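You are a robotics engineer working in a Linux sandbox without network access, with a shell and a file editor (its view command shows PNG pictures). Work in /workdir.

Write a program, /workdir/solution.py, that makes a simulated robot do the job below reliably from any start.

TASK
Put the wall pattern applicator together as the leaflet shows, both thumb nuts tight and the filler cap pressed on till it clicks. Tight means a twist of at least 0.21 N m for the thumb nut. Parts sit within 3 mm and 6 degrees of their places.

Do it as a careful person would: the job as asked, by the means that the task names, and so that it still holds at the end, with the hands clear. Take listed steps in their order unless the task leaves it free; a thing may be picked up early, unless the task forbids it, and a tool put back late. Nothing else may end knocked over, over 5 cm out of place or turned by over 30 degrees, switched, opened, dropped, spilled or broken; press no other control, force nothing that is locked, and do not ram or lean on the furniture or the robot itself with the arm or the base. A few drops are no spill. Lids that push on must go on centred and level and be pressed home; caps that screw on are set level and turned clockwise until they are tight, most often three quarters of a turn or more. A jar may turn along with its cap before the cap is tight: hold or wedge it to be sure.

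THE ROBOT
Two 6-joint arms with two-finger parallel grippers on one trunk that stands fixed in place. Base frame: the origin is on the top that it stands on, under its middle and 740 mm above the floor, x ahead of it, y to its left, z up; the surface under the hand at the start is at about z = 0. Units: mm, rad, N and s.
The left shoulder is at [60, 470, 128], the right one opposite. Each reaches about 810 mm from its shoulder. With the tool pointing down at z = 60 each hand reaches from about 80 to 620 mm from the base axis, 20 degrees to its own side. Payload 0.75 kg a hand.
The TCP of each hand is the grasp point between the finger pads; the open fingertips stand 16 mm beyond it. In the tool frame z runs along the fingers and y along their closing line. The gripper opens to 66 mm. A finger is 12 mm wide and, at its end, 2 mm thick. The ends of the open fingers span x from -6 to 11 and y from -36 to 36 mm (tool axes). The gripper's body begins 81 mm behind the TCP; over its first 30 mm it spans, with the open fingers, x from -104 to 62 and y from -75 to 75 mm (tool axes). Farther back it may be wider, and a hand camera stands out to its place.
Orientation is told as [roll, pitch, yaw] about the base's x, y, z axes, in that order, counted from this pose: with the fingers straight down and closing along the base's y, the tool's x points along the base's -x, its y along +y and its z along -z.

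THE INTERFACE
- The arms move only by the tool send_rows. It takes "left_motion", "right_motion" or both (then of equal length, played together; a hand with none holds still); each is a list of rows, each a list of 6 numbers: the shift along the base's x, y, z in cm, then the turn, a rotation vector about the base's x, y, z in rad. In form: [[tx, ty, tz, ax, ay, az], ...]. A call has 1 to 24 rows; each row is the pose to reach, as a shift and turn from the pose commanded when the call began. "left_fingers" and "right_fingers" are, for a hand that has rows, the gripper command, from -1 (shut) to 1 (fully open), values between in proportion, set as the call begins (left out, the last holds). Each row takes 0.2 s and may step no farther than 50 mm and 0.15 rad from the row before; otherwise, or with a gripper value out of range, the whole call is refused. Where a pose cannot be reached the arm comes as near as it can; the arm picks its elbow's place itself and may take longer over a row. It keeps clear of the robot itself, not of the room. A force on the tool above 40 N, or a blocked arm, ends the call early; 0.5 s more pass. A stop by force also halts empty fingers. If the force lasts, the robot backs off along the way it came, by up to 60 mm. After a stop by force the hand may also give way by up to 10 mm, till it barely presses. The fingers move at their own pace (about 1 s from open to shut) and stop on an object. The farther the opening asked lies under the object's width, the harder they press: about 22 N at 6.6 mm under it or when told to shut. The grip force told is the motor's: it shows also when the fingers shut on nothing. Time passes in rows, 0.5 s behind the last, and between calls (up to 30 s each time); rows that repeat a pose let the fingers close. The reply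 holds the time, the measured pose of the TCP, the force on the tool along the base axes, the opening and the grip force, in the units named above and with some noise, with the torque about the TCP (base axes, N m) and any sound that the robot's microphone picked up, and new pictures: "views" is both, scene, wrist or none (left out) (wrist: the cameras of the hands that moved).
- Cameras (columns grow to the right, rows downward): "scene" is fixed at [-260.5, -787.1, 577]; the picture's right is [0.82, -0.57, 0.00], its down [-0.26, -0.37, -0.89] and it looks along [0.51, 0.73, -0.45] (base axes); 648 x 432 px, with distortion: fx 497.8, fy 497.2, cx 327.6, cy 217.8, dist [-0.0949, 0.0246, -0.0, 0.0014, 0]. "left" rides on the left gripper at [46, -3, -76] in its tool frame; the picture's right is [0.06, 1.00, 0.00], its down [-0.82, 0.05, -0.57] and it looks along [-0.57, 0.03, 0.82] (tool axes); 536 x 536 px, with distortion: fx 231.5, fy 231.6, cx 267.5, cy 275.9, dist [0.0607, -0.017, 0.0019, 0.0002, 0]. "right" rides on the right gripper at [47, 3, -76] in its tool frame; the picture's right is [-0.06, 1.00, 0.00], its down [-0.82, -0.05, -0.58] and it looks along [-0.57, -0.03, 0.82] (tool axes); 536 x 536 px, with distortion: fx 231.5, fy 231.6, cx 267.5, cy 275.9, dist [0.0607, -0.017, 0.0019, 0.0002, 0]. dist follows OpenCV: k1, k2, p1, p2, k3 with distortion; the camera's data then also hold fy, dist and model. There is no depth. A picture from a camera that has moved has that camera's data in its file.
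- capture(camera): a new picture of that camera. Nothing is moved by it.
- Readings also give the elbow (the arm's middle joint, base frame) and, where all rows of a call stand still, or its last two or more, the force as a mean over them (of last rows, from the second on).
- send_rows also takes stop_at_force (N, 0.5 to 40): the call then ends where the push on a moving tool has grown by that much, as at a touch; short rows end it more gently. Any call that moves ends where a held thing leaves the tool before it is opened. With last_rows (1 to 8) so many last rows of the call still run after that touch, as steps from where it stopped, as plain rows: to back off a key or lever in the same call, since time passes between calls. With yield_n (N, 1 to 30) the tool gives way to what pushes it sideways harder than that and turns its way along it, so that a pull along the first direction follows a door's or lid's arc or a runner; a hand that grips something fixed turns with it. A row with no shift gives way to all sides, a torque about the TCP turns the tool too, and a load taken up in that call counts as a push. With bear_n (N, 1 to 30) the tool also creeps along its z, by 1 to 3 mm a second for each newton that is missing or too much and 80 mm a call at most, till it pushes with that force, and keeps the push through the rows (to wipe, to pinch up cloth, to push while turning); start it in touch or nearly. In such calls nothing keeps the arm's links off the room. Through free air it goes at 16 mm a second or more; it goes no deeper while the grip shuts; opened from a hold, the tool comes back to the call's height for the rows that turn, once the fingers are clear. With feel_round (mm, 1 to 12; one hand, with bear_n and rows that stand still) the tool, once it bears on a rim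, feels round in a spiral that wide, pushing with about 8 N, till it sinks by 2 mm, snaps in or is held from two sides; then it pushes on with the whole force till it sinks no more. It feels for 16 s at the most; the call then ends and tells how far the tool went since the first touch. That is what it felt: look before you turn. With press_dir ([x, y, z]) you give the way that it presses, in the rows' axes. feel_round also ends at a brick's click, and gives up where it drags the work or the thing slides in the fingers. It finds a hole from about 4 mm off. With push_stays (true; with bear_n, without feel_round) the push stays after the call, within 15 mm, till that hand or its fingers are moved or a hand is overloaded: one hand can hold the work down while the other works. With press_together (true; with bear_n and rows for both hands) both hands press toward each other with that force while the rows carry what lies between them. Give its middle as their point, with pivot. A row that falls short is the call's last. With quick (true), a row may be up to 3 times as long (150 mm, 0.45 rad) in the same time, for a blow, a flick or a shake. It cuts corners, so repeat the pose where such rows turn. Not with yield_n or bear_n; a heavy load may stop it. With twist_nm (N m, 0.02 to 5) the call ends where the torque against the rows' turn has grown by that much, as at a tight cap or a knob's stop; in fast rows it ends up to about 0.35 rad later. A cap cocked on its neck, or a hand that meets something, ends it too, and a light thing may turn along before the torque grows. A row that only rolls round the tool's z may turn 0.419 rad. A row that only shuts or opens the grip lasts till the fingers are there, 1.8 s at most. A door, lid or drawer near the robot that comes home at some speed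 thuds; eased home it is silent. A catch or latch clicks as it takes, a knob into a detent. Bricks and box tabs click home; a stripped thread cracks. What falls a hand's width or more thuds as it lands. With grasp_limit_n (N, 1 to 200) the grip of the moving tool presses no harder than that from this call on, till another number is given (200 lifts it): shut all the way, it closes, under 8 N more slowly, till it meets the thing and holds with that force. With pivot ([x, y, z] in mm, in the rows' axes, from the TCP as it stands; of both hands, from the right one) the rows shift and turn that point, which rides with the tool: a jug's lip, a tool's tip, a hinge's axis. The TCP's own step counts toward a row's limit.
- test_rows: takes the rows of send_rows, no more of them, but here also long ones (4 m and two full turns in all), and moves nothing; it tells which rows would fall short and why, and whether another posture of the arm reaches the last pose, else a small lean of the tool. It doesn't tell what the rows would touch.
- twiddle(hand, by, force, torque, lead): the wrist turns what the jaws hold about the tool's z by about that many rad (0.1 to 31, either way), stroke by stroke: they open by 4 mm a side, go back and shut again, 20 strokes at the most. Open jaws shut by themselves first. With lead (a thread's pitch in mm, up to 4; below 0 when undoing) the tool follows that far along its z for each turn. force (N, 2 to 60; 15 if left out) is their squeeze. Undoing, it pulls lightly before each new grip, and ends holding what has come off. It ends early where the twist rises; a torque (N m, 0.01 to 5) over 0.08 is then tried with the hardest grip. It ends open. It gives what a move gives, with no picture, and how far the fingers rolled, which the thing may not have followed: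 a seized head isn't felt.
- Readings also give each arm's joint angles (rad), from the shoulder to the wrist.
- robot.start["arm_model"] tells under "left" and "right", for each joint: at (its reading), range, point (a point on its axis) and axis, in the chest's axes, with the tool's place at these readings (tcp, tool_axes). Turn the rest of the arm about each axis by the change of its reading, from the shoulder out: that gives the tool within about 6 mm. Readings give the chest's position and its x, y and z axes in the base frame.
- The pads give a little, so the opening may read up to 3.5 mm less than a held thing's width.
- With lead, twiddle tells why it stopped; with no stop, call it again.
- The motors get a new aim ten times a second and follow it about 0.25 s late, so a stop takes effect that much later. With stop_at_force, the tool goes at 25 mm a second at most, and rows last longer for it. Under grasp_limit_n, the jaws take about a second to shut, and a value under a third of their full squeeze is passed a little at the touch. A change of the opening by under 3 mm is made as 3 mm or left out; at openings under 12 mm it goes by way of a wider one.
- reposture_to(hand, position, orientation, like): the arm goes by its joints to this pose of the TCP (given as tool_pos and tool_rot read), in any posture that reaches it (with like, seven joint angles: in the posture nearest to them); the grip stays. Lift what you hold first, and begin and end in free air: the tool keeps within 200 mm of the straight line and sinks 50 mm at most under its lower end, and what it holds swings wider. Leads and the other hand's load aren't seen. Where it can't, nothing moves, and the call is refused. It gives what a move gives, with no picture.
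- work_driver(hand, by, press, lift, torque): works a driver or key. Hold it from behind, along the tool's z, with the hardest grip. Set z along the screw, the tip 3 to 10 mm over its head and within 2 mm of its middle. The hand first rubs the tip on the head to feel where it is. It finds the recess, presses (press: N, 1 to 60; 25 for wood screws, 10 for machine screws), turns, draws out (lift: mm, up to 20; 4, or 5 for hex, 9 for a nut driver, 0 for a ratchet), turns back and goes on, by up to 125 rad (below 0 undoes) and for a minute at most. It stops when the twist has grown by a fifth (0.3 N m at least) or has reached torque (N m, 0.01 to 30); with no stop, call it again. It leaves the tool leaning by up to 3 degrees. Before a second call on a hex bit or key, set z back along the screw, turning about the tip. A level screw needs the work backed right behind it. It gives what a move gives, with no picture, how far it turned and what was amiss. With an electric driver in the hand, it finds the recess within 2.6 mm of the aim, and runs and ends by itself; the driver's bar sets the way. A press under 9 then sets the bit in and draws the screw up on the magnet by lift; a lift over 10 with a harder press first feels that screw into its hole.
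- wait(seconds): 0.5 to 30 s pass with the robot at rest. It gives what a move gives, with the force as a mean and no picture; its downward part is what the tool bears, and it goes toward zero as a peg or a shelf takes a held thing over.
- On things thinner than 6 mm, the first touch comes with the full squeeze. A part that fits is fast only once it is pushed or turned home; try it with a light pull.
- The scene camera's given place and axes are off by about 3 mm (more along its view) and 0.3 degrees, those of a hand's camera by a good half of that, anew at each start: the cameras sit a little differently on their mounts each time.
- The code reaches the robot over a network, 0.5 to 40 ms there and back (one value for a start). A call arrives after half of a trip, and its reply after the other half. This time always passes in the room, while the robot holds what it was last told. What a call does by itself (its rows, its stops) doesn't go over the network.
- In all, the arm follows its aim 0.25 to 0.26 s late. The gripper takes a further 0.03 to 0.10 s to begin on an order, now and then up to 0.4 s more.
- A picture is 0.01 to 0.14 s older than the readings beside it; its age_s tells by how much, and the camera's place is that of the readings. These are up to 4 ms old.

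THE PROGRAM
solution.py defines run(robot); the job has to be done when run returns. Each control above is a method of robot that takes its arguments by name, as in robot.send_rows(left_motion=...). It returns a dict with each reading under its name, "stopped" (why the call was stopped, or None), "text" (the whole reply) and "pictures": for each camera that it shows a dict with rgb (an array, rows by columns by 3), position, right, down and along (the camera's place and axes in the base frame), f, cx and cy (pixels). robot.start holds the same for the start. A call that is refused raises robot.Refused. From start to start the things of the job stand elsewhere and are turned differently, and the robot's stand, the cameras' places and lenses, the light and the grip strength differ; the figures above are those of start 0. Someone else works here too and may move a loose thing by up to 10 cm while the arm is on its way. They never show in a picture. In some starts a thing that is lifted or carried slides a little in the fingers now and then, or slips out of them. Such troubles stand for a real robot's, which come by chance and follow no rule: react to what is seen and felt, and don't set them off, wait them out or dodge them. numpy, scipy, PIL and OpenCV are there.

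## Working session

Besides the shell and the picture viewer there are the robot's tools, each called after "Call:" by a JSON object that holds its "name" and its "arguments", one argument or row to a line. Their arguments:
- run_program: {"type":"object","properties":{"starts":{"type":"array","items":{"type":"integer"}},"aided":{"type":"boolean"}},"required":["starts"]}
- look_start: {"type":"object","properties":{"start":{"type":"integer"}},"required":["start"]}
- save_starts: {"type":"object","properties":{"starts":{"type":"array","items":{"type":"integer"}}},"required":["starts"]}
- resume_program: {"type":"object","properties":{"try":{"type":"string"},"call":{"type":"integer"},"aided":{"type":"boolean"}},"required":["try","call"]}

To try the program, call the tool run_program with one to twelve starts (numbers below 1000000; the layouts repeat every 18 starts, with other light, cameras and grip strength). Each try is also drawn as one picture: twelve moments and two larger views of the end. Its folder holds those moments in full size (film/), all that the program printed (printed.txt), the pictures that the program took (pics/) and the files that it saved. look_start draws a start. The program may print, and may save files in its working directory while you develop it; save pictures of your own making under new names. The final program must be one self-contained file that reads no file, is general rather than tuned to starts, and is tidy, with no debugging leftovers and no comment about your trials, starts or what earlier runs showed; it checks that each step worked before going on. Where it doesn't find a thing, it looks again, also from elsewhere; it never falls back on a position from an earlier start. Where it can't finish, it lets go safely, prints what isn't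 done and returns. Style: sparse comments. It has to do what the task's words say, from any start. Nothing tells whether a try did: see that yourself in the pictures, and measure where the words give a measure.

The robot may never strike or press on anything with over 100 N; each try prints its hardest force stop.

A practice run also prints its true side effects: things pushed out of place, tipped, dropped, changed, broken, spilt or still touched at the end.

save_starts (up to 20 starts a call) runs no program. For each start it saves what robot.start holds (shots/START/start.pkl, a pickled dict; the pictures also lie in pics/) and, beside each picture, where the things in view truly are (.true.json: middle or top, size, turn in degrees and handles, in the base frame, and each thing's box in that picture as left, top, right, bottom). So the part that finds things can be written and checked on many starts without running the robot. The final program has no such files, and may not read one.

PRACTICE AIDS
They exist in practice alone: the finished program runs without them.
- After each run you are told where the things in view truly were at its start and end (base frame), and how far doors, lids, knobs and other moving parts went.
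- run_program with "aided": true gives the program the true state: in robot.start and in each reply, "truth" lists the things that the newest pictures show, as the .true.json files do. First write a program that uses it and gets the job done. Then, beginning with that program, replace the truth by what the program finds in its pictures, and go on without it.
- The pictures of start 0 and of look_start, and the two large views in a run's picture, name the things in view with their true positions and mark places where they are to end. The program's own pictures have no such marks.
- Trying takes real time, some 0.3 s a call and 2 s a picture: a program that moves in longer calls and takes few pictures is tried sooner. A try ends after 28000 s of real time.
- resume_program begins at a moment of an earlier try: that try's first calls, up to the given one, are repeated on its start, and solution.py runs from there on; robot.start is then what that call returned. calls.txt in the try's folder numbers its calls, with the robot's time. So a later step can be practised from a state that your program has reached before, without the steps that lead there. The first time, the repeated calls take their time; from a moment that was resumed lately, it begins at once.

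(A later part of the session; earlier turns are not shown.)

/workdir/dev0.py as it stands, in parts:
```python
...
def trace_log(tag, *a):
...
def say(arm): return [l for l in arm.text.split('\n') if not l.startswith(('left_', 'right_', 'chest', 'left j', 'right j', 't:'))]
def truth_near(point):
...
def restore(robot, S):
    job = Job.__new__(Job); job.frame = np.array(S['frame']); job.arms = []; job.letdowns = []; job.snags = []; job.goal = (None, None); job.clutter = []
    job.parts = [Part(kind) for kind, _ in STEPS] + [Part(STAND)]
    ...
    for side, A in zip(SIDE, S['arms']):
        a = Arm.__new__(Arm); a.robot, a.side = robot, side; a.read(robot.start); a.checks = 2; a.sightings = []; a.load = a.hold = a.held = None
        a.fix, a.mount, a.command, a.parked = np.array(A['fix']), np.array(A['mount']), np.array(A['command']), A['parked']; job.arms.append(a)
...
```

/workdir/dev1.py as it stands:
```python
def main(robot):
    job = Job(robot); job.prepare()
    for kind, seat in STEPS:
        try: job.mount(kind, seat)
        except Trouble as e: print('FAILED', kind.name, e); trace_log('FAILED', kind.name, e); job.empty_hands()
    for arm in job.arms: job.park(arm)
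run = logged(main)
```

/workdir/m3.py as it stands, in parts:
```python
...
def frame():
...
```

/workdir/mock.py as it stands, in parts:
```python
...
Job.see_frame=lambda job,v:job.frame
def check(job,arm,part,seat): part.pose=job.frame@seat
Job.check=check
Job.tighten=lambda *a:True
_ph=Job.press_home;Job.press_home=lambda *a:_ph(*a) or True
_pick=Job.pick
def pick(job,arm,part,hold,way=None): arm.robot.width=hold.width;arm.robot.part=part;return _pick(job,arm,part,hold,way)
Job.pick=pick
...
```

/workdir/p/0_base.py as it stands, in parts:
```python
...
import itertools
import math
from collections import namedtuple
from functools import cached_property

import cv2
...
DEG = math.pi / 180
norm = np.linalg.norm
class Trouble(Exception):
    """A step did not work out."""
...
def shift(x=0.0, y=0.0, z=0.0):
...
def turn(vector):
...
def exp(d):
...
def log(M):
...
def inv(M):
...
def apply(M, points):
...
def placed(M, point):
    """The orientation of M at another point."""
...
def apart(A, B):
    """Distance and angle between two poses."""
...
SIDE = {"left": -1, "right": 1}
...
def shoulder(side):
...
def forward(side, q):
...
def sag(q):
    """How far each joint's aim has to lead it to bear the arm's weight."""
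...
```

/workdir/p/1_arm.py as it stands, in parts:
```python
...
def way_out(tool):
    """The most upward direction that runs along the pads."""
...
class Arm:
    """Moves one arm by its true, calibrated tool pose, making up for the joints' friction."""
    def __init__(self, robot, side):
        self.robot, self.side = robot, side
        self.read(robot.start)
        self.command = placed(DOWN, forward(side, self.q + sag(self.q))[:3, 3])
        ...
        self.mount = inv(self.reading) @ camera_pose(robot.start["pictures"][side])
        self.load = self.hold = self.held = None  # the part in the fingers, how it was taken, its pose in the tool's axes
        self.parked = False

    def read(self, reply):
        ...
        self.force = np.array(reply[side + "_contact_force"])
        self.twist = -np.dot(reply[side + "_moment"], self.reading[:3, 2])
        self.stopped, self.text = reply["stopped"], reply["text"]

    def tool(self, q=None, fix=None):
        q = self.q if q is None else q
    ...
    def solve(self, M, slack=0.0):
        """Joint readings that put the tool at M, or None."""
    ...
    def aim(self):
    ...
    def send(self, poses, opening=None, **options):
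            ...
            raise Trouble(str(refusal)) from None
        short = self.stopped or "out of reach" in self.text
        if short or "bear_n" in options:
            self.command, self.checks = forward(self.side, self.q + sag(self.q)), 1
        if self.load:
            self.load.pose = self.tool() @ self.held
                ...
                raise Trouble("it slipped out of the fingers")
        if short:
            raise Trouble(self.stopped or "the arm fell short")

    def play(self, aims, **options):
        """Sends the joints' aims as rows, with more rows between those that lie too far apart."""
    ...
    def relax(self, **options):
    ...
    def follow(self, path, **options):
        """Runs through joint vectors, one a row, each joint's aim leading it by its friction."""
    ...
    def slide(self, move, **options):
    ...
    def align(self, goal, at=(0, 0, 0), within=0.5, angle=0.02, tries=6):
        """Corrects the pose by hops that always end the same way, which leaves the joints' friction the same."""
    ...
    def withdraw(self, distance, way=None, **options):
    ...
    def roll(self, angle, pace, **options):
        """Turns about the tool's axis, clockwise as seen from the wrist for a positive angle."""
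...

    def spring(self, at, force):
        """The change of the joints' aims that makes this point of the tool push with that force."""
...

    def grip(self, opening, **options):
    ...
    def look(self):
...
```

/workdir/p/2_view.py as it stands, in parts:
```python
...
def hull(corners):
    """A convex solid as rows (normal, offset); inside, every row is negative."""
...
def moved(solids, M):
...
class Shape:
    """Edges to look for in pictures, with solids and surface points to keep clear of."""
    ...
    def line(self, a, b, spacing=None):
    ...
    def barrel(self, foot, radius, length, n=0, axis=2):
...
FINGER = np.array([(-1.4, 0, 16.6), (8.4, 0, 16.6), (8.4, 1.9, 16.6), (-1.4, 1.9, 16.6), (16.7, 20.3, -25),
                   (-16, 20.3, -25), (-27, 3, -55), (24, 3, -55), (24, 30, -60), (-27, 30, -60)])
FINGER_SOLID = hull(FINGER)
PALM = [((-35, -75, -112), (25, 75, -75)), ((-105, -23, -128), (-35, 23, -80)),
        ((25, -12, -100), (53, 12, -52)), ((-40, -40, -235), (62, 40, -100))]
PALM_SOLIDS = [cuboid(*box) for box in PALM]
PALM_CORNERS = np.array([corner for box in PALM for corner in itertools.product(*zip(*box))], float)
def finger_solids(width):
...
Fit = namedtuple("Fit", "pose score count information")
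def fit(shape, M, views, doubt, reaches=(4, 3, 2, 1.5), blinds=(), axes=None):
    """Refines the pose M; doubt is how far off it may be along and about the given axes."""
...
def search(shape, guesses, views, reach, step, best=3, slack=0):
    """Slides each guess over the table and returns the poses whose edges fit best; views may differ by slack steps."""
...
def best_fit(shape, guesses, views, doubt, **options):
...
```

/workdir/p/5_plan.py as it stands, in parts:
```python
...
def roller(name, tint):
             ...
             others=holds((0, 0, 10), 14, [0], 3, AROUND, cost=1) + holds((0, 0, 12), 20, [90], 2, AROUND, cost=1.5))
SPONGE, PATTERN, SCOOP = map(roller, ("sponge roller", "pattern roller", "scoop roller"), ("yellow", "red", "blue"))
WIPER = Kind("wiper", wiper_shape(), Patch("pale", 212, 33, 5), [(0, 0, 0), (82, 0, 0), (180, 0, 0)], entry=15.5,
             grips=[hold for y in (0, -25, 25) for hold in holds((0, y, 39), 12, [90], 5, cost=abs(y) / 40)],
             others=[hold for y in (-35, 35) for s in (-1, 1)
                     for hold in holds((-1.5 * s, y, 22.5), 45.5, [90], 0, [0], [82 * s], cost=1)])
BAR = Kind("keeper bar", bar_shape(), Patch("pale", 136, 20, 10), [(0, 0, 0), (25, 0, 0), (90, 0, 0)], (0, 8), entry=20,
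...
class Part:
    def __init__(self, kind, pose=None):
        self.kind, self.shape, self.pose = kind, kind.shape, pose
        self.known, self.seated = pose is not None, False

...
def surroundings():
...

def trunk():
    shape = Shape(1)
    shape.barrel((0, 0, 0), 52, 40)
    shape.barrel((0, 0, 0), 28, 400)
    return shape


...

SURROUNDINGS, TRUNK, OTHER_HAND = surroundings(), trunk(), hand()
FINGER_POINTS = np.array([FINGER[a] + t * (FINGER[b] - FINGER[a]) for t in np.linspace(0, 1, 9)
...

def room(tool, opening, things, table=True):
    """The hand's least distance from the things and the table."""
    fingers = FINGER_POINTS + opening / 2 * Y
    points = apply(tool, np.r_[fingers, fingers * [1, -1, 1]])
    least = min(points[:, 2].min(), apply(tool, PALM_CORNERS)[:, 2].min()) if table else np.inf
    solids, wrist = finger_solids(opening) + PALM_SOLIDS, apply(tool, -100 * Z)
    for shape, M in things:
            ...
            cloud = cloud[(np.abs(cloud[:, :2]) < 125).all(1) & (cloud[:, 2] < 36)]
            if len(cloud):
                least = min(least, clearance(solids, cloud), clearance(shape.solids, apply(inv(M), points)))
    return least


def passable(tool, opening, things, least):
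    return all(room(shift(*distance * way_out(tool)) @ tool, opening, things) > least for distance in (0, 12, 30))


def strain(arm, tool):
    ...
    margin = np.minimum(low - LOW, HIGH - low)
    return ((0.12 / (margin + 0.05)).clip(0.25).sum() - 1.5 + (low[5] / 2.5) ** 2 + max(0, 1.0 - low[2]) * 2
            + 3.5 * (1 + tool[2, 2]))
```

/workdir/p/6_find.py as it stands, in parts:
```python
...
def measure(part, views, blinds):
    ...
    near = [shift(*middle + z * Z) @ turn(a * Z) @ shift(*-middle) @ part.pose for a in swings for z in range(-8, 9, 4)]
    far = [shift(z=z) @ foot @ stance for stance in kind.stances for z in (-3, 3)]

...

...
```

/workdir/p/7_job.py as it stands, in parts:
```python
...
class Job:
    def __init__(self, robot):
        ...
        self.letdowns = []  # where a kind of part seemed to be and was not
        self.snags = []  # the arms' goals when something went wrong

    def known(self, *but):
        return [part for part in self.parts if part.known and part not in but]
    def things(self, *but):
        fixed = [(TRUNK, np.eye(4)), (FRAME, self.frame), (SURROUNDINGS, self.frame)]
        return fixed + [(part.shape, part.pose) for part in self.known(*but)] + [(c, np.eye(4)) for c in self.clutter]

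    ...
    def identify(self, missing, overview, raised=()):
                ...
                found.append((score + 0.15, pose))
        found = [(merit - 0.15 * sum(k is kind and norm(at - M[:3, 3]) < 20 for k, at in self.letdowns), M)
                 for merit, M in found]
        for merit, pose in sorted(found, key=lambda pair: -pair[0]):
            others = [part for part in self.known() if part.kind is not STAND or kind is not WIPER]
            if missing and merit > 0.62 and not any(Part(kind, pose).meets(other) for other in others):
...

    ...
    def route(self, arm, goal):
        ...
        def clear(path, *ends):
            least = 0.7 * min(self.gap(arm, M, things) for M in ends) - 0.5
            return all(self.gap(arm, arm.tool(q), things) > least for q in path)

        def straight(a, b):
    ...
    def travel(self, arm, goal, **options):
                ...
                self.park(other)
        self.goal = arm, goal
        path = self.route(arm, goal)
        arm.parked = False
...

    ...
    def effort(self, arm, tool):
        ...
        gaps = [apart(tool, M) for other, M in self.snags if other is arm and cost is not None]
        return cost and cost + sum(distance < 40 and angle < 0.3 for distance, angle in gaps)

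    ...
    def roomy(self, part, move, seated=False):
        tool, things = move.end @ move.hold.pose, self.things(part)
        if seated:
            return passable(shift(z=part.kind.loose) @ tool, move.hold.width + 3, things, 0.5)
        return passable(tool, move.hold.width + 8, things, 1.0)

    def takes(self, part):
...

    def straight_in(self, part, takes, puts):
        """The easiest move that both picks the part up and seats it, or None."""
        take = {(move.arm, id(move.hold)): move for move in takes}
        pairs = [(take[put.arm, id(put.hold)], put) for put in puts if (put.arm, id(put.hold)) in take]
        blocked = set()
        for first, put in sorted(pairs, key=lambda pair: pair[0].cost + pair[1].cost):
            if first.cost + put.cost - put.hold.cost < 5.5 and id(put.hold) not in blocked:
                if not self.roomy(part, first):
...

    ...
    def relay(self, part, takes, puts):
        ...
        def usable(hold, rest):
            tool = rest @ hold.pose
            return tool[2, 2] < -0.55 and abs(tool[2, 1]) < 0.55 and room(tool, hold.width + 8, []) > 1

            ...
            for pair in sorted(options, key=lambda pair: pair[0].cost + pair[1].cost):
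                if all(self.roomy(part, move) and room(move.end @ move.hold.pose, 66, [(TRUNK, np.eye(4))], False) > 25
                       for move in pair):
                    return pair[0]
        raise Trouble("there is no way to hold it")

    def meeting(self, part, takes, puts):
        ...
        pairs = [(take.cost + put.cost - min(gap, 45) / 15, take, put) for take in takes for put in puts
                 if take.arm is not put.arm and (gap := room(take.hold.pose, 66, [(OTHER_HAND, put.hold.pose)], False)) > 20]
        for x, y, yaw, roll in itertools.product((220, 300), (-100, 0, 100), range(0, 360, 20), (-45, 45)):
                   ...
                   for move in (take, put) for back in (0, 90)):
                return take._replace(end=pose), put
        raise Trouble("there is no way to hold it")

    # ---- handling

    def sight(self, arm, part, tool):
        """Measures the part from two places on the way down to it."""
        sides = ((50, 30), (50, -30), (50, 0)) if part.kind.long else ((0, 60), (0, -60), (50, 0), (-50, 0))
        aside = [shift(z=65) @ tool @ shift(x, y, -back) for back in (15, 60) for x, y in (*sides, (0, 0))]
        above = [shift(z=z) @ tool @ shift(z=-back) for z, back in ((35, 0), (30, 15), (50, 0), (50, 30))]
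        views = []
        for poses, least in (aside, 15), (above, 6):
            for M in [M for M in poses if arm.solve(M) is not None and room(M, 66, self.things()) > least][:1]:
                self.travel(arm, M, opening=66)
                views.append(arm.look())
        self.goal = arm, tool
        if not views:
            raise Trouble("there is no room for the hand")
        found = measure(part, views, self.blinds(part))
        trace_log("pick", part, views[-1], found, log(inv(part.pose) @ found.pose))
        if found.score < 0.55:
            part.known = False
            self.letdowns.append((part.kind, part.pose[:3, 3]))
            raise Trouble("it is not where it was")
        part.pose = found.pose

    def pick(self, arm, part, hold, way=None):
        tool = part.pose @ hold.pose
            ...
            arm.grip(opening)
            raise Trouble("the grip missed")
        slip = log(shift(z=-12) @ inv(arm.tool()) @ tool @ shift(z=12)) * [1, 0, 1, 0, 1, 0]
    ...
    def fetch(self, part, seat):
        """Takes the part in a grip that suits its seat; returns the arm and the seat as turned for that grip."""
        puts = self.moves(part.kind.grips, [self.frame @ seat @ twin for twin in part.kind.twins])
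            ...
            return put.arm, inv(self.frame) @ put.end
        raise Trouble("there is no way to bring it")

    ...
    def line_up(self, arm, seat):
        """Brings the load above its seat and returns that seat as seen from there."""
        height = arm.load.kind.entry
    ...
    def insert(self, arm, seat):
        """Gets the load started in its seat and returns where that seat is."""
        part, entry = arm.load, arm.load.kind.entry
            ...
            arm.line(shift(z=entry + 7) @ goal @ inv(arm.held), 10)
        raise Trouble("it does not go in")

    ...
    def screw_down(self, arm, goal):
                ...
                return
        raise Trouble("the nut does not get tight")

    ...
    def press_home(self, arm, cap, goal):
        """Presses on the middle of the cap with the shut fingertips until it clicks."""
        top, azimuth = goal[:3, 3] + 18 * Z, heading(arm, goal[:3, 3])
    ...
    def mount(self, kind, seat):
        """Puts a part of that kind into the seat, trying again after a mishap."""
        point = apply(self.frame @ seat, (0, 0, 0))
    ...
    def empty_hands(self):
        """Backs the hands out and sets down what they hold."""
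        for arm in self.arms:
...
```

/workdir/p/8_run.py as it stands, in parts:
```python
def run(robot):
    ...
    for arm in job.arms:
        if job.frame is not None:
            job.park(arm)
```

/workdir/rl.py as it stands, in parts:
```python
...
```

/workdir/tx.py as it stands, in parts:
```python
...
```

View /workdir/v/a.png

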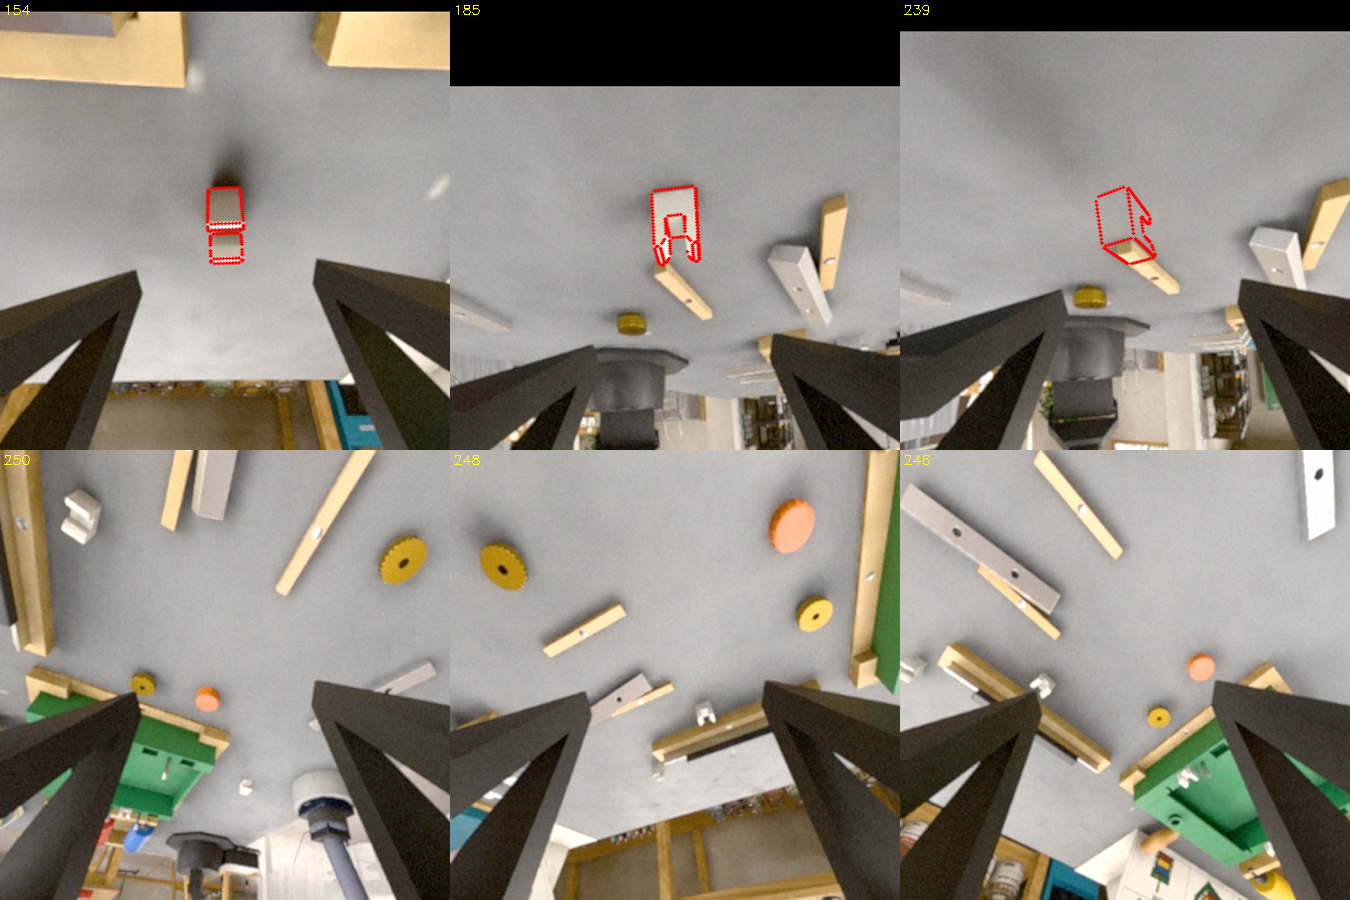

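```bash
cd /workdir && sed -n '/^154 pick/,/^168 plan/p' runs/024_start5/log.txt | cut -c1-150; python3 tx.py 024_start5 162 163 165 166 2>&1 | cut -c1-330
```

```text
154 pick bearing block score 0.67/282 [-0.44  0.38 -0.99 -0.03 -0.13 -1.89]
154 plan bearing block False right 0.61 [-0.34 -0.   -0.94] [120. 120.   0.] [0. 0. 1.]
162 gripped 13.30 33.10 [-0.02 -0.56 -0.31 -0.    0.    0.  ]
166 slide? bearing block score 0.88/57 [-3.32  0.02 -1.41 -0.01 29.47 -0.01]
166 load bearing block score 0.88/57 [-3.32  0.02 -1.41 -0.01 29.47 -0.01]
166 TROUBLE bearing block out of reach
168 TROUBLE in empty_hands there is no clear way
168 plan bearing block True left 0.14 [-0.49  0.   -0.87] [262.99 186.3   44.  ] [0. 0. 1.]
162 {'right_motion': 1, 'right_fingers': -1.0} ["right joints allow a turn about the tool's z of: [2.269, -3.84]"] [([518.5, -84.4, 26.0], [0.756, 0.799, 0.0, 1.038, -0.194, 1.045, 0.787])]
163 {'right_motion': 5} ["right joints allow a turn about the tool's z of: [2.269, -3.84]"] [([518.5, -84.2, 50.8], [0.754, 0.775, 0.0, 0.995, -0.183, 1.112, 0.773])]
165 {'right_motion': 3} ["right joints allow a turn about the tool's z of: [3.142, -2.793]"] [([120.2, 115.6, 49.6], [1.438, 0.674, 0.0, 1.196, 0.112, 0.927, -0.157])]
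166 {'camera': 'right'} ['taken'] []
```

```bash
cd /workdir && cp -r p p_v1 && cat > e1.py <<'E'
from sub import sub
f='p/0_base.py'
sub(f,"from collections import namedtuple\n","from collections import namedtuple\nfrom contextlib import suppress\n")
f='p/1_arm.py'
sub(f,"""        self.robot, self.side = robot, side
""","""        self.robot, self.side, self.clicks = robot, side, 0
""")
sub(f,"""        self.load = self.hold = self.held = None  # the part in the fingers, how it was taken, its pose in the tool's axes
""","""        self.load = self.hold = None  # the part in the fingers and how it was taken
        self.held = self.origin = None  # its pose in the tool's axes and where it came from
""")
sub(f,"""        self.twist = -np.dot(reply[side + "_moment"], self.reading[:3, 2])
        self.stopped, self.text = reply["stopped"], reply["text"]
""","""        self.stopped, self.text = reply["stopped"], reply["text"]
        self.clicks += bool(re.search("heard:.*(snap|click)", self.text))
""")
sub('p/0_base.py',"import math\n","import math\nimport re\n")
sub(f,"""        short = self.stopped or "out of reach" in self.text
        if short or "bear_n" in options:
            self.command, self.checks = forward(self.side, self.q + sag(self.q)), 1
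""","""        short = self.stopped or "out of reach" in self.text
        if short or "feel_round" in options:
            self.rebase()
""")
sub(f,"""        if short:
            raise Trouble(self.stopped or "the arm fell short")
""","""        if short and "feel_round" not in options:
            raise Trouble(self.stopped or "the arm fell short")

    def rebase(self):
        \"\"\"Takes note that the robot now holds the arm where it is.\"\"\"
        self.command, self.checks = forward(self.side, self.q + sag(self.q)), 1
""")
sub(f,"""    def spring(self, at, force):""","""    def tighten(self, torque):
        \"\"\"Twists what the fingers hold clockwise; tells whether it took that torque. The fingers end open.\"\"\"
        self.read(self.robot.twiddle(hand=self.side, by=1.2, force=60, torque=torque, lead=1.0))
        self.rebase()
        return "rose to the torque" in self.text

    def spring(self, at, force):""")
f='p/5_plan.py'
sub(f,"""def trunk():
    shape = Shape(1)
    shape.barrel((0, 0, 0), 52, 40)
    shape.barrel((0, 0, 0), 28, 400)
    return shape
""","""def body():
    \"\"\"The robot's trunk and the feet of its arms.\"\"\"
    shape = Shape(1)
    shape.barrel((0, 0, 0), 52, 40)
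    shape.barrel((0, 0, 0), 28, 400)
    for side, (z, radius, height) in itertools.product(SIDE, ((0, 109, 25), (30, 119, 57), (0, 63, 170))):
        shape.barrel((*shoulder(side)[:2], z), radius, height)
    return shape
""")
sub(f,"SURROUNDINGS, TRUNK, OTHER_HAND = surroundings(), trunk(), hand()","SURROUNDINGS, BODY, OTHER_HAND = surroundings(), body(), hand()")
sub(f,'''def room(tool, opening, things, table=True):
    """The hand's least distance from the things and the table."""
    fingers = FINGER_POINTS + opening / 2 * Y
    points = apply(tool, np.r_[fingers, fingers * [1, -1, 1]])
    least = min(points[:, 2].min(), apply(tool, PALM_CORNERS)[:, 2].min()) if table else np.inf
''','''def room(tool, opening, things, table=0.0):
    """The hand's least distance from the things and from a table at that level."""
    fingers = FINGER_POINTS + opening / 2 * Y
    points = apply(tool, np.r_[fingers, fingers * [1, -1, 1], PALM_CORNERS])
    least = points[:, 2].min() - table
''')
sub(f,'''            if len(cloud):
                least''','''            if len(cloud):
                least''')
sub(f,'''def passable(tool, opening, things, least):
    return all(room(shift(*distance * way_out(tool)) @ tool, opening, things) > least for distance in (0, 12, 30))
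''','''def passable(tool, opening, things, table, least):
    return all(room(shift(*up * way_out(tool)) @ tool, opening, things, table) > least for up in (0, 12, 30))


def table_under(part, pose):
    """The lowest level that the fingers may come to at this part; they may brush the table beside a long one."""
    return min(0, apply(pose, part.shape.cloud)[:, 2].min()) - 3 * part.kind.long
''')
sub(f,"(low[5] / 2.5) ** 2 + max(0, 1.0 - low[2]) * 2","(low[5] / 2.5) ** 2 + 8 * max(0, 1.0 - low[2]) ** 2")
sub(f,"45.5, [90], 0, [0], [82 * s], cost=1)","45.5, [90], 4.4, [0], [82 * s], cost=1)")
sub(f,"        self.known, self.seated = pose is not None, False","        self.known, self.seated, self.fast = pose is not None, False, False")
f='p/6_find.py'
sub(f,"    far = [shift(z=z) @ foot @ stance for stance in kind.stances for z in (-3, 3)]",
"    far = [shift(z=z) @ foot @ stance for stance in kind.stances for z in (-3, 3, -foot[2, 3])[:2 + (foot[2, 3] > 6)]]")
E
python3 e1.py && python3 - <<'E'
s=open('/workdir/p/7_job.py').read()
a=s.index("    # ---- handling")
open('/workdir/p/7_job.py','w').write(s[:a].rstrip()+"\n")
E
cat > p/7_job2.py <<'E'

    # ---- handling

    def sight(self, arm, part, tool):
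        """Measures the part from two places on the way down to it."""
        sides = ((50, 30), (50, -30), (50, 0)) if part.kind.long else ((0, 60), (0, -60), (50, 0), (-50, 0))
        aside = [shift(z=65) @ tool @ shift(x, y, -back) for back in (15, 60) for x, y in (*sides, (0, 0))]
        above = [shift(z=z) @ tool @ shift(z=-back) for z, back in ((35, 0), (30, 15), (50, 0), (50, 30))]
        self.goal, views = (arm, tool), []
        for poses, least in (aside, 15), (above, 6):
            for M in [M for M in poses if arm.solve(M) is not None and room(M, 66, self.things()) > least][:3]:
                with suppress(Trouble):
                    self.travel(arm, M, opening=66)
                    views.append(arm.look())
                    break
        if not views:
            raise Trouble("there is no room for the hand")
        found = measure(part, views, self.blinds(part))
        last = fit(part.shape, found.pose, views[-1:], [0.5] * 3 + [0.01] * 3, (1.5,), self.blinds(part))
        trace_log("pick", part, views[-1], found, log(inv(part.pose) @ found.pose))
        trace_log("last", last.score, last.count, found.pose[:3, 3], truth_near(apply(found.pose, part.shape.middle)))
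        if found.score < 0.5 or last.score < 0.4:
            self.doubt(part)
            raise Trouble("it is not where it was")
        part.pose = found.pose

    def doubt(self, part):
        part.known = False
        self.letdowns.append((part.kind, part.pose[:3, 3]))

    def pick(self, arm, part, hold, offered=False):
        tool, things, table = part.pose @ hold.pose, self.things(part), table_under(part, part.pose)
        self.goal, way = (arm, tool), way_out(tool)
        openings = [44] if offered else [min(66, hold.width + more) for more in (16, 12, 8)]
        opening = max(openings, key=lambda width: min(4, round(room(tool, width, things, table), 1)))
        above = (apply(part.pose, part.shape.cloud) @ way).max() - apply(tool, TIPS) @ way
        above = 22 if offered else min(above, 24) + 3 if opening < hold.width + 16 else 12
        arm.grip(opening)
        self.travel(arm, shift(*max(28, above + 8) * way) @ tool)
        arm.line(shift(*(above + 5) * way) @ tool, 10)
        miss = arm.align(shift(*above * way) @ tool, PADS, 0.8)
        edgewise = hold.width > 40 and part.kind is WIPER  # the thin blade is caught only with the tips on the table
        arm.slide(-(above + miss @ way + 6 * edgewise) * way)
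        if edgewise:
            arm.relax()
        for k in range(0 if edgewise else 3):
            lag = (apply(arm.tool(), PADS) - apply(tool, PADS)) @ way
            if k == 2 and lag > 4:
                raise Trouble("the fingers do not get down to it")
            if k < 2 and lag > 1.2:
                arm.slide(-min(lag, 4) * way)
        arm.grip(0)
        trace_log("gripped", arm.width, arm.squeeze, log(inv(tool) @ arm.tool()), arm.force)
        if not hold.width - 4 < arm.width < hold.width + 2:
            arm.grip(opening)
            raise Trouble("the grip missed")
        slip = log(shift(*-PADS) @ inv(arm.tool()) @ tool @ shift(*PADS)) * [1, 0, not edgewise, 0, 1, 0]
        arm.load, arm.hold, arm.origin = part, hold, part.pose
        arm.held = shift(*PADS) @ exp(slip) @ shift(*-PADS) @ inv(hold.pose)

    def see_load(self, arm, view):
        """Measures how the part sits in the fingers; it may have slid down a little."""
        part, across, up = arm.load, view.tool[:3, 1], way_out(view.tool)
        pads = shift(*apply(view.tool, (2, 0, 11)))
        pads[:3, :3] = np.c_[np.cross(across, up), across, up]
        options = dict(blinds=moved(FRAME.solids, self.frame), axes=pads)
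        guess = view.tool @ arm.held
        found = fit(part.shape, guess, [view], [0.4, 0.2, 0.4, 0.006, 0.015, 0.006], (3, 2, 1.5), **options)
        if found.score < 0.8 or part.kind.long:
            aside, swing = ((0,), 0.04) if part.kind.long else ((-2.5, 0, 2.5), 0.07)
            slides = [pads @ shift(x, 0, z) @ turn(k * swing * Y) @ inv(pads) @ guess
                      for x in aside for z in (2, 0, -2.5, -5) for k in (-1, 0, 1)]
            other = best_fit(part.shape, slides, [view], [0.3 * len(aside), 0.2, 1.5, 0.006, 0.04, 0.006], **options)
            trace_log("slide?", part, view, other, log(inv(pads) @ other.pose @ inv(guess) @ pads))
            if other.score > found.score + 0.1 and other.count > 0.9 * found.count:
                found = other
        trace_log("load", part, view, found, log(inv(pads) @ found.pose @ inv(guess) @ pads))
        arm.held = inv(view.tool) @ found.pose
        part.pose = found.pose

    def see_frame(self, view):
        found = fit(FRAME, self.frame, [view], [1.5, 1.5, 1.5, 0.004, 0.004, 0.004], blinds=self.blinds(),
                    axes=placed(np.eye(4), view.tool[:3, 3]))
        trace_log("frame", None, view, found, log(inv(view.tool) @ found.pose @ inv(self.frame) @ view.tool))
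        return found.pose

    def release(self, arm, gap):
        arm.load = None
        arm.grip(arm.hold.width + gap)
        arm.withdraw(30)

    def let_down(self, arm, ground):
        """Lowers the load until something bears it, at that level or below, and lets go."""
        part = arm.load
        for _ in range(100):
            before = part.pose[2, 3]
            arm.slide(-2.5 * Z)
            bottom = apply(part.pose, part.shape.cloud)[:, 2].min()
            if bottom < -7 or before - part.pose[2, 3] < 1.2 and (bottom < ground or arm.force[2] > 14):
                break
        trace_log("put", bottom, arm.force)
        arm.relax()
        self.release(arm, 12)

    def put_down(self, arm, pose):
        part = arm.load
        self.goal = arm, pose @ inv(arm.held)
        self.travel(arm, shift(z=20) @ pose @ inv(arm.held))
        self.see_load(arm, arm.look())
        arm.line(shift(z=8) @ pose @ inv(arm.held), 10)
        self.let_down(arm, apply(pose, part.shape.cloud)[:, 2].min() + 4)
        part.pose = placed(pose, (*part.pose[:2, 3], pose[2, 3]))

    def hand_over(self, giver, pose, taker, hold):
        part = giver.load
        self.goal = giver, pose @ inv(giver.held)
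        self.travel(giver, pose @ inv(giver.held))
        self.see_load(giver, giver.look())
        tool = part.pose @ hold.pose
        self.goal = taker, tool
        self.travel(taker, tool @ shift(30, 0, -90), opening=66)
        views = [taker.look()]
        taker.line(tool @ shift(z=-35))
        views.append(taker.look())
        guesses = [part.pose @ shift(x, y, z) for x, y, z in itertools.product((-4, 0, 4), (-4, 0, 4), (-2, 2))]
        found = best_fit(part.shape, guesses, views, [4, 4, 2, 0.03, 0.1, 0.03], axes=part.pose @ shift(z=30),
                         blinds=moved(finger_solids(giver.width), giver.tool()))
        trace_log("offered", part, views[-1], found, log(inv(part.pose) @ found.pose))
        trace_log("true", part.middle, truth_near(part.middle))
        if found.score > 0.5:
            part.pose = found.pose
        self.pick(taker, part, hold, offered=True)
        giver.load = taker.origin = None
        giver.grip(66)
        giver.withdraw(60, -giver.tool()[:3, 2])
        taker.withdraw(30)

    def fetch(self, part, seat):
        """Takes the part in a grip that suits its seat; returns the arm and the seat as turned for that grip."""
        puts = self.moves(part.kind.grips, [self.frame @ seat @ twin for twin in part.kind.twins])
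        sighted, relays = None, 0
        for _ in range(14):
            if not part.known:
                self.seek(part)
            move, put = self.plan(part, puts, relays)
            if move is None and sighted:
                self.doubt(part)
                raise Trouble("there is no way to hold it")
            arm, tool = (move.arm, part.pose @ move.hold.pose) if move else self.overlook(part)
            trace_log("plan", part.kind.name, move is put, arm.side, tool[2, :3], *([move.cost, move.end[:3, 3], move.end[2, :3]] if move else []))
            distance, angle = apart(sighted[1], tool) if sighted and sighted[0] is arm else (np.inf, 0)
            if distance > 25 or angle > 0.6:
                self.sight(arm, part, tool)
                sighted = arm, tool
                continue
            self.pick(arm, part, move.hold)
            arm.withdraw(25)
            if put is None:
                self.put_down(arm, move.end)
                sighted, relays = None, relays + 1
                continue
            if put is not move:
                self.hand_over(arm, move.end, put.arm, put.hold)
            return put.arm, inv(self.frame) @ put.end
        raise Trouble("there is no way to bring it")

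    # ---- putting parts in

    def line_up(self, arm, seat):
        """Brings the load above its seat and returns that seat as seen from there."""
        height = arm.load.kind.entry
        self.goal = arm, self.frame @ seat @ inv(arm.held)
        self.travel(arm, shift(z=height + 14) @ self.frame @ seat @ inv(arm.held))
        view = arm.look()
        self.see_load(arm, view)
        goal = self.see_frame(view) @ seat
        arm.line(shift(z=height + 7) @ goal @ inv(arm.held), 10)
        return goal

    def insert(self, arm, seat):
        """Gets the load started in its seat and returns where that seat is."""
        part, entry = arm.load, arm.load.kind.entry

        def entered():
            trace_log("entered", log(inv(goal) @ part.pose) * [1, 1, 1, 57, 57, 57], arm.force)
            return part.pose[2, 3] - goal[2, 3] < entry - 2.8

        for k, offset in enumerate([(0, 0), (0, 0), (1.3, 0), (-1.3, 0), (0, 1.3), (0, -1.3)]):
            if k % 3 == 0:
                goal = self.line_up(arm, seat)
            miss = arm.align(shift(*offset, entry + 2.5) @ goal @ inv(arm.held), arm.held[:3, 3],
                             angle=min(0.02, 0.5 / part.shape.radius))
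            trace_log("aligned", miss, log(inv(goal) @ part.pose)[3:] / DEG)
            arm.slide(-(7.5 + miss[2]) * Z)
            if entered():
                return goal
            arm.slide(-3 * Z)
            if entered():
                return goal
            if part.kind in (WIPER, BAR) or k in (2, 5):
                arm.send([arm.command] * 2, bear_n=6, feel_round=4, press_dir=[0, 0, -1])
                trace_log("felt", log(inv(goal) @ part.pose) * [1, 1, 1, 57, 57, 57], arm.force, say(arm))
                if entered():
                    return goal
            arm.line(shift(z=entry + 7) @ goal @ inv(arm.held), 10)
        raise Trouble("it does not go in")

    def rub(self, arm, goal, sway):
        """Moves the load to and fro along its length, so that an end that rests on the frame drops in."""
        start = shift(z=-2) @ goal @ inv(arm.held)
        path = [arm.solve(shift(*k * sway / 3 * goal[:3, 1]) @ start, 0.07)
                for k in (0, 1, 2, 3, 3, 1, -1, -2, -3, -3, -1, 0, 0)]
        arm.follow([arm.q if q is None else q for q in path])
        trace_log("rubbed", log(inv(goal) @ arm.load.pose) * [1, 1, 1, 57, 57, 57], arm.force)

    def sink(self, arm, goal):
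        part = arm.load

        def height():
            return part.pose[2, 3] - goal[2, 3] - part.kind.loose

        arm.slide(-max(0, height()) * Z)
        trace_log("sunk", log(inv(goal) @ part.pose) * [1, 1, 1, 57, 57, 57], arm.force)
        if part.kind in ROLLERS:
            self.rub(arm, goal, 3)
        for _ in range(2):
            if height() > 1.5:
                arm.slide(-3 * Z)
                trace_log("more", log(inv(goal) @ part.pose) * [1, 1, 1, 57, 57, 57], arm.force)
        if height() > 2.5 and part.kind in (*ROLLERS, WIPER):
            self.rub(arm, goal, 7)
        arm.relax()

    def screw_down(self, arm, seat, goal):
        """Runs the nut down its stud stroke by stroke, then tightens it."""
        nut, width, way = arm.load, arm.hold.width, SIDE[arm.side]
        arm.slide(-5 * Z)
        arm.load, nut.pose, turned, torque, met = None, goal, 0, 0.32, False
        for _ in range(20):
            start = arm.q[5]
            if met:
                torque, met = max(0.24, torque - 0.02), False
                tight = arm.tighten(torque)
                trace_log("tight", torque, say(arm), apply(inv(goal) @ arm.tool(), TIPS), truth_near(nut.middle))
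                if tight:
                    return
            else:
                try:
                    arm.roll(2.7 - way * start, 0.4 if turned < 27 else 0.23, twist_nm=0.12)
                except Trouble:
                    met, nut.fast = True, turned > 6
            turned += abs(arm.q[5] - start)
            trace_log("stroke", turned, apply(inv(goal) @ arm.tool(), TIPS), arm.width, met, arm.stopped)
            if met or turned < 6:
                arm.relax()
            arm.grip(width + 12)
            arm.roll((-1.0 if met else -2.7) - way * arm.q[5], 0.4)
            if met or norm(apply(inv(goal) @ arm.tool(), TIPS)[:2]) > 2:
                self.regrip(arm, goal)
            arm.grip(0)
            if arm.width < width - 4:
                self.release(arm, 12)
                self.locate(arm, nut, seat)
                self.regrip(arm, goal)
                arm.grip(0)
        raise Trouble("the nut does not get tight")

    def regrip(self, arm, goal):
        """Sets the open fingers upright round the nut."""
        upright = placed(turn(np.cross(arm.tool()[:3, 2], -Z)) @ arm.tool(), goal[:3, 3] + 24 * Z)
        if apart(arm.tool(), upright)[0] > 6:
            arm.line(shift(z=25) @ placed(upright, (*arm.tool()[:2, 3], upright[2, 3])), 10)
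            arm.line(shift(z=20) @ upright, 10)
            arm.line(shift(z=4) @ upright, 10)
        arm.align(upright, PADS, 0.7)

    def press_home(self, arm, cap, seat):
        """Presses on the middle of the cap with the shut fingertips until it clicks."""
        clicks = arm.clicks
        for _ in range(4):
            self.locate(arm, cap, seat)
            top = apply(cap.pose, (0, 0, 16))
            ways = [placed(outward(heading(arm, top), tilt * DEG), top) @ shift(*-FINGER[1]) for tilt in (15, 25, 35)]
            tool = next((M for M in ways if (cost := strain(arm, M)) is not None and cost < 2), ways[-1])
            self.travel(arm, shift(z=20) @ tool, opening=0)
            arm.align(shift(z=5) @ tool, FINGER[1])
            with suppress(Trouble):
                arm.slide(-7 * Z)
                while arm.clicks == clicks and arm.force[2] < 37 and apply(arm.tool(), FINGER[1])[2] > top[2] - 9:
                    arm.play([arm.aim() + arm.spring(FINGER[1], -4 * Z)] * 3)
                    trace_log("press", apply(arm.tool(), FINGER[1]) - top, arm.force, say(arm))
            cap.fast = arm.clicks > clicks
            arm.relax()
            arm.withdraw(35)
            arm.grip(66)
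            if cap.fast:
                return
        raise Trouble("the cap does not click")

    def locate(self, arm, part, seat, within=12.0):
        """Looks, if need be from several sides, whether the part is at its seat; returns how far above it."""
        start, views = arm.tool(), []
        blinds = moved(FRAME.solids, self.frame) + self.blinds(part)
        for aside in 0, 45, -45:
            if aside:
                with suppress(Trouble):
                    self.travel(arm, shift(z=30) @ start @ shift(30 * part.kind.long, aside), opening=66)
            views.append(arm.look())
            if not aside:
                goal = self.see_frame(views[0]) @ seat
            found = best_fit(part.shape, [shift(z=z) @ goal for z in (0, 3, 6, 9)], views,
                             [0.6, 0.6, 4, 0.03, 0.03, 0.02], blinds=blinds)
            height = found.pose[2, 3] - goal[2, 3]
            trace_log("seen", part, views[-1], found, log(inv(goal) @ found.pose))
            if found.score > 0.5 and -4 < height < within and (aside or part.kind is not WIPER):
                break
        trace_log("truth", truth_near(apply(goal, part.shape.middle)))
        part.pose = found.pose
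        if found.score < 0.45:
            part.known = part.fast = False
            raise Trouble("it is not at its place")
        return height

    def seat(self, part, seat):
        arm, seat = self.fetch(part, seat)
        goal = self.insert(arm, seat)
        if part.kind is NUT:
            self.screw_down(arm, seat, goal)
        else:
            self.sink(arm, goal)
        self.release(arm, 6)
        if part.kind is CAP:
            self.press_home(arm, part, seat)
        if self.locate(arm, part, seat, 3.5) > 3.5:
            raise Trouble("it is not all the way down")
        part.pose, part.seated = self.frame @ seat, True

    def mount(self, kind, seat):
        """Puts a part of that kind into the seat, trying again after a mishap."""
        point, self.snags = apply(self.frame @ seat, (0, 0, 0)), []
        for attempt in range(8):
            loose = [part for part in self.parts if part.kind is kind and not part.seated]
            part = min(loose, key=lambda part: (part.known, norm(part.middle - point) if part.known else 0))
            self.daring = min(4, max(0, attempt - 1))
            try:
                return self.seat(part, seat)
            except Trouble as trouble:
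                trace_log("TROUBLE", kind.name, trouble)
                if attempt == 7 or part.fast:
                    raise
                self.snags.append(self.goal)
                self.empty_hands()

    def empty_hands(self):
        """Backs the hands out and sets down what they hold."""
        for arm in sorted(self.arms, key=lambda arm: arm.load is not None):
            with suppress(Trouble):
                if not arm.parked:
                    arm.relax()
                    if not arm.load:
                        arm.grip(min(66, arm.width + 8))
                    if self.gap(arm, arm.tool(), self.things(arm.load)) < 15:
                        arm.withdraw(35)
            if arm.load:
                self.set_aside(arm)

    def set_aside(self, arm):
        """Sets the load down on free table, else where it came from, else right below."""
        part = arm.load
        rest = max(part.kind.rests, key=lambda M: -(M @ inv(arm.held))[2, 2] + 0.3 * M[2, 2])
        free, back = self.places(part, rest), [] if arm.origin is None else [arm.origin]
        for poses in (back, free) if part.kind in ROLLERS else (free, back):
            for move in self.some(part, (move for move in self.moves([arm.hold], poses) if move.arm is arm), 2):
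                with suppress(Trouble):
                    if arm.load:
                        self.put_down(arm, move.end)
        if arm.load:
            with suppress(Trouble):
                self.let_down(arm, 4)
            with suppress(Trouble):
                if arm.load:
                    self.release(arm, 12)
            part.known = False
E
cat > e2.py <<'E'
from sub import sub
f='p/7_job.py'
sub(f,"""        self.snags = []  # the arms' goals when something went wrong
""","""        self.snags = []  # the arms' goals when something went wrong
        self.daring = 0  # by how many mm the hand may now come closer to other things
""")
sub(f,"fixed = [(TRUNK, np.eye(4)),","fixed = [(BODY, np.eye(4)),")
sub(f,"""        found = [(merit - 0.15 * sum(k is kind and norm(at - M[:3, 3]) < 20 for k, at in self.letdowns), M)
                 for merit, M in found]
        for merit, pose in sorted(found, key=lambda pair: -pair[0]):
""","""        found.sort(key=lambda pair: 0.15 * sum(k is kind and norm(at - pair[1][:3, 3]) < 20
                                               for k, at in self.letdowns) - pair[0])
        for merit, pose in found:
""")
sub(f,"""            least = 0.7 * min(self.gap(arm, M, things) for M in ends) - 0.5
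            return all(self.gap(arm, arm.tool(q), things) > least for q in path)
""","""            least = min(self.gap(arm, M, things) for M in ends)
            return all(self.gap(arm, arm.tool(q), things) > min(least, 0.7 * least) - 0.5 - self.daring for q in path)
""")
sub(f,"""        self.goal = arm, goal
        path""","""        path""")
sub(f,"""        return cost and cost + sum(distance < 40 and angle < 0.3 for distance, angle in gaps)""","""        return cost and cost + 1.5 * sum(distance < 40 and angle < 0.15 for distance, angle in gaps)""")
sub(f,"""        tool, things = move.end @ move.hold.pose, self.things(part)
        if seated:
            return passable(shift(z=part.kind.loose) @ tool, move.hold.width + 3, things, 0.5)
        return passable(tool, move.hold.width + 8, things, 1.0)
""","""        tool, things = move.end @ move.hold.pose, self.things(part)
        if seated:
            return passable(shift(z=part.kind.loose) @ tool, move.hold.width + 3, things, 0, 0.5)
        return passable(tool, move.hold.width + 8, things, table_under(part, move.end), 1 - self.daring)
""")
sub(f,'''    def straight_in(self, part, takes, puts):
        """The easiest move that both picks the part up and seats it, or None."""
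        take = {(move.arm, id(move.hold)): move for move in takes}
''','''    def straight_in(self, part, takes, puts, limit):
        """The easiest move that both picks the part up and seats it, or None."""
        take = {(move.arm, id(move.hold)): move for move in takes}
''')
sub(f,"put.hold.cost < 5.5 and","put.hold.cost < limit and")
sub(f,"""room(move.end @ move.hold.pose, 66, [(TRUNK, np.eye(4))], False) > 25
                       for move in pair):
                    return pair[0]
        raise Trouble("there is no way to hold it")
""","""room(move.end @ move.hold.pose, 66, [(BODY, np.eye(4))], -99) > 25
                       for move in pair):
                    return pair[0]
        return None
""")
sub(f,"room(tool, hold.width + 8, []) > 1","room(tool, hold.width + 8, [], table_under(part, rest)) > 1")
sub(f,"[(OTHER_HAND, put.hold.pose)], False)) > 20]","[(OTHER_HAND, put.hold.pose)], -999)) > 20]")
sub(f,'''                return take._replace(end=pose), put
        raise Trouble("there is no way to hold it")
''','''                return take._replace(end=pose), put
        return None, None

    def plan(self, part, puts, relays):
        """The next move with the part, and the move that seats it if that can follow without setting it down."""
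        takes = self.takes(part)
        easy = [move for move in takes if relays or move.cost - move.hold.cost < 3]
        move = put = self.straight_in(part, easy, puts, 5.5)
        if move is None and part.kind is not WIPER and relays < 3:
            move = self.relay(part, takes, puts)
        if move is None:
            move = put = self.straight_in(part, takes, puts, 12)
        if move is None and part.kind is WIPER:
            return self.meeting(part, takes, puts)
        return move, put

    def overlook(self, part):
        """An arm and a pose of its tool from which to have a closer look at the part."""
        tools = [(arm, placed(outward(heading(arm, part.middle), tilt * DEG), part.middle + 15 * Z))
                 for arm in self.arms for tilt in (-30, 0, 25, 50)]
        tools = [(cost + 3 * (room(tool, 66, [(BODY, np.eye(4))], -99) < 5), arm, tool) for arm, tool in tools
                 if (cost := self.effort(arm, tool)) is not None]
        if not tools:
            self.doubt(part)
            raise Trouble("it is out of reach")
        return min(tools, key=lambda option: option[0])[1:]
''')
f='p/2_view.py'
sub(f,"FINGER_SOLID = hull(FINGER)\n","FINGER_SOLID = hull(FINGER)\nPADS, TIPS = 12 * Z, 16.6 * Z\n")
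f='p/5_plan.py'
sub(f,'''SPONGE, PATTERN, SCOOP = map(roller, ("sponge roller", "pattern roller", "scoop roller"), ("yellow", "red", "blue"))''',
'''SPONGE, PATTERN, SCOOP = ROLLERS = [roller("sponge roller", "yellow"), roller("pattern roller", "red"),
                                    roller("scoop roller", "blue")]''')
sub('p/8_run.py',"""        if job.frame is not None:
            job.park(arm)""","""        if job.frame is not None:
            with suppress(Trouble):
                job.park(arm)""")
sub('dev0.py',"job.goal = (None, None); job.clutter = []","job.goal = (None, None); job.clutter = []; job.daring = 0")
sub('dev0.py',"a.robot, a.side = robot, side; a.read","a.robot, a.side, a.clicks, a.origin = robot, side, 0, None; a.read")
sub('mock.py',"""def check(job,arm,part,seat): part.pose=job.frame@seat
Job.check=check
Job.tighten=lambda *a:True
_ph=Job.press_home;Job.press_home=lambda *a:_ph(*a) or True
_pick=Job.pick
def pick(job,arm,part,hold,way=None): arm.robot.width=hold.width;arm.robot.part=part;return _pick(job,arm,part,hold,way)""",
"""def locate(job,arm,part,seat,within=0): part.pose=job.frame@seat;return 0
Job.locate=locate
Arm.tighten=lambda *a:True
_sp=Arm.spring
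def spring(arm,*a): arm.clicks+=1;return _sp(arm,*a)
Arm.spring=spring
src.fit=lambda shape,M,*a,**k:Fit(M,1,100,None)
_pick=Job.pick
def pick(job,arm,part,hold,**k): arm.robot.width=hold.width;arm.robot.part=part;return _pick(job,arm,part,hold,**k)""")
E
python3 e2.py; cat build.py; python3 build.py dev0.py dev1.py; time python3 mock.py 103 -v 2>&1 | tail -50 | cut -c1-200
```

```text
import sys,glob
s=''.join(open(f).read() for f in sorted(glob.glob('p/*.py')))
open('src.py','w').write(s)
for f in sys.argv[1:]: s+=open(f).read()
open('solution.py','w').write(s)
compile(s,'solution.py','exec')
19 STEP 1 bearing block t 35.70
19 plan bearing block True left [ 0. -0. -1.] 0.13 [310.23 187.59  44.  ] [0. 0. 1.]
21 plan bearing block True left [ 0. -0. -1.] 0.13 [310.23 187.59  44.  ] [0. 0. 1.]
38 STEP 2 bearing block t 68.60
38 plan bearing block False right [-0.  0. -1.] 0.55 [160.  40.   0.] [0. 0. 1.]
42 plan bearing block False right [-0.  0. -1.] 0.08 [160.  40.   0.] [0. 0. 1.]
61 plan bearing block True left [-0.  0. -1.] 0.16 [258.23 187.27  44.  ] [0. 0. 1.]
66 plan bearing block True left [-0.  0. -1.] 0.16 [258.23 187.27  44.  ] [0. 0. 1.]
84 STEP 3 bearing block t 156.60
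84 plan bearing block True right [ 0. -0. -1.] 0.14 [363.55 -26.08  44.  ] [0. 0. 1.]
88 plan bearing block True right [ 0. -0. -1.] 0.14 [363.55 -26.08  44.  ] [0. 0. 1.]
106 STEP 4 bearing block t 203.20
106 plan bearing block True right [-0. -0. -1.] 0.16 [311.55 -26.4   44.  ] [0. 0. 1.]
108 plan bearing block True right [-0. -0. -1.] 0.16 [311.55 -26.4   44.  ] [0. 0. 1.]
125 STEP 5 bearing block t 237.90
125 plan bearing block True right [-0.  0. -1.] 0.19 [259.56 -26.73  44.  ] [0. 0. 1.]
127 plan bearing block True right [-0.  0. -1.] 0.19 [259.56 -26.73  44.  ] [0. 0. 1.]
144 STEP 6 sponge roller t 272.80
144 plan sponge roller True left [-0.01  0.   -1.  ] 0.04 [310.89  80.59  60.5 ] [0. 0. 1.]
149 plan sponge roller True left [-0.01  0.   -1.  ] 0.04 [310.89  80.59  60.5 ] [0. 0. 1.]
167 STEP 7 pattern roller t 318.90
167 plan pattern roller True left [ 0.16  0.34 -0.93] 0.26 [258.89  80.27  60.5 ] [0. 0. 1.]
169 plan pattern roller True left [ 0.16  0.34 -0.93] 0.26 [258.89  80.27  60.5 ] [0. 0. 1.]
187 STEP 8 scoop roller t 356.30
187 plan scoop roller True left [-0.   -0.34 -0.94] 0.29 [362.89  80.92  60.5 ] [0. 0. 1.]
189 plan scoop roller True left [-0.   -0.34 -0.94] 0.29 [362.89  80.92  60.5 ] [0. 0. 1.]
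207 STEP 9 wiper t 393.70
207 plan wiper False right [ 0.  0. -1.] 1.62 [ 220. -100.  190.] [0.71 0.   0.71]
212 plan wiper False right [ 0.  0. -1.] 1.15 [ 220. -100.  190.] [0.71 0.   0.71]
246 STEP 10 keeper bar t 473.80
246 plan keeper bar False right [-0. -0. -1.] 0.56 [160.  40.   0.] [0. 0. 1.]
250 plan keeper bar False right [-0. -0. -1.] 0.10 [160.  40.   0.] [0. 0. 1.]
269 plan keeper bar True left [-0.  0. -1.] 0.13 [310.23 187.59  70.  ] [0. 0. 1.]
274 plan keeper bar True left [-0.  0. -1.] 0.13 [310.23 187.59  70.  ] [0. 0. 1.]
292 STEP 11 keeper bar t 563.20
292 plan keeper bar True right [ 0. -0. -1.] 0.16 [311.55 -26.4   70.  ] [0. 0. 1.]
296 plan keeper bar True right [ 0. -0. -1.] 0.16 [311.55 -26.4   70.  ] [0. 0. 1.]
314 STEP 12 thumb nut t 607.00
314 plan thumb nut False right [-0. -0. -1.] 0.32 [160. -40.   0.] [0. 0. 1.]
316 plan thumb nut False right [-0. -0. -1.] 0.14 [160. -40.   0.] [0. 0. 1.]
335 plan thumb nut True left [-0.  0. -1.] 0.00 [284.23 187.43  80.  ] [0. 0. 1.]
340 plan thumb nut True left [-0.  0. -1.] 0.00 [284.23 187.43  80.  ] [0. 0. 1.]
372 STEP 13 thumb nut t 711.20
372 plan thumb nut False right [-0.34 -0.   -0.94] 0.97 [160.  40.   0.] [0. 0. 1.]
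376 plan thumb nut False right [-0.34 -0.   -0.94] 0.51 [160.  40.   0.] [0. 0. 1.]
396 plan thumb nut True right [-0.  0. -1.] 0.00 [285.55 -26.57  80.  ] [0. 0. 1.]
398 plan thumb nut True right [-0.  0. -1.] 0.00 [285.55 -26.57  80.  ] [0. 0. 1.]
430 STEP 14 filler cap t 812.80
430 plan filler cap True right [-0.34 -0.   -0.94] 0.90 [431.2   31.34  56.  ] [0. 0. 1.]
433 plan filler cap True right [-0.34 -0.   -0.94] 0.90 [431.2   31.34  56.  ] [0. 0. 1.]
real	0m18.008s
user	0m18.098s
sys	0m0.051s
```

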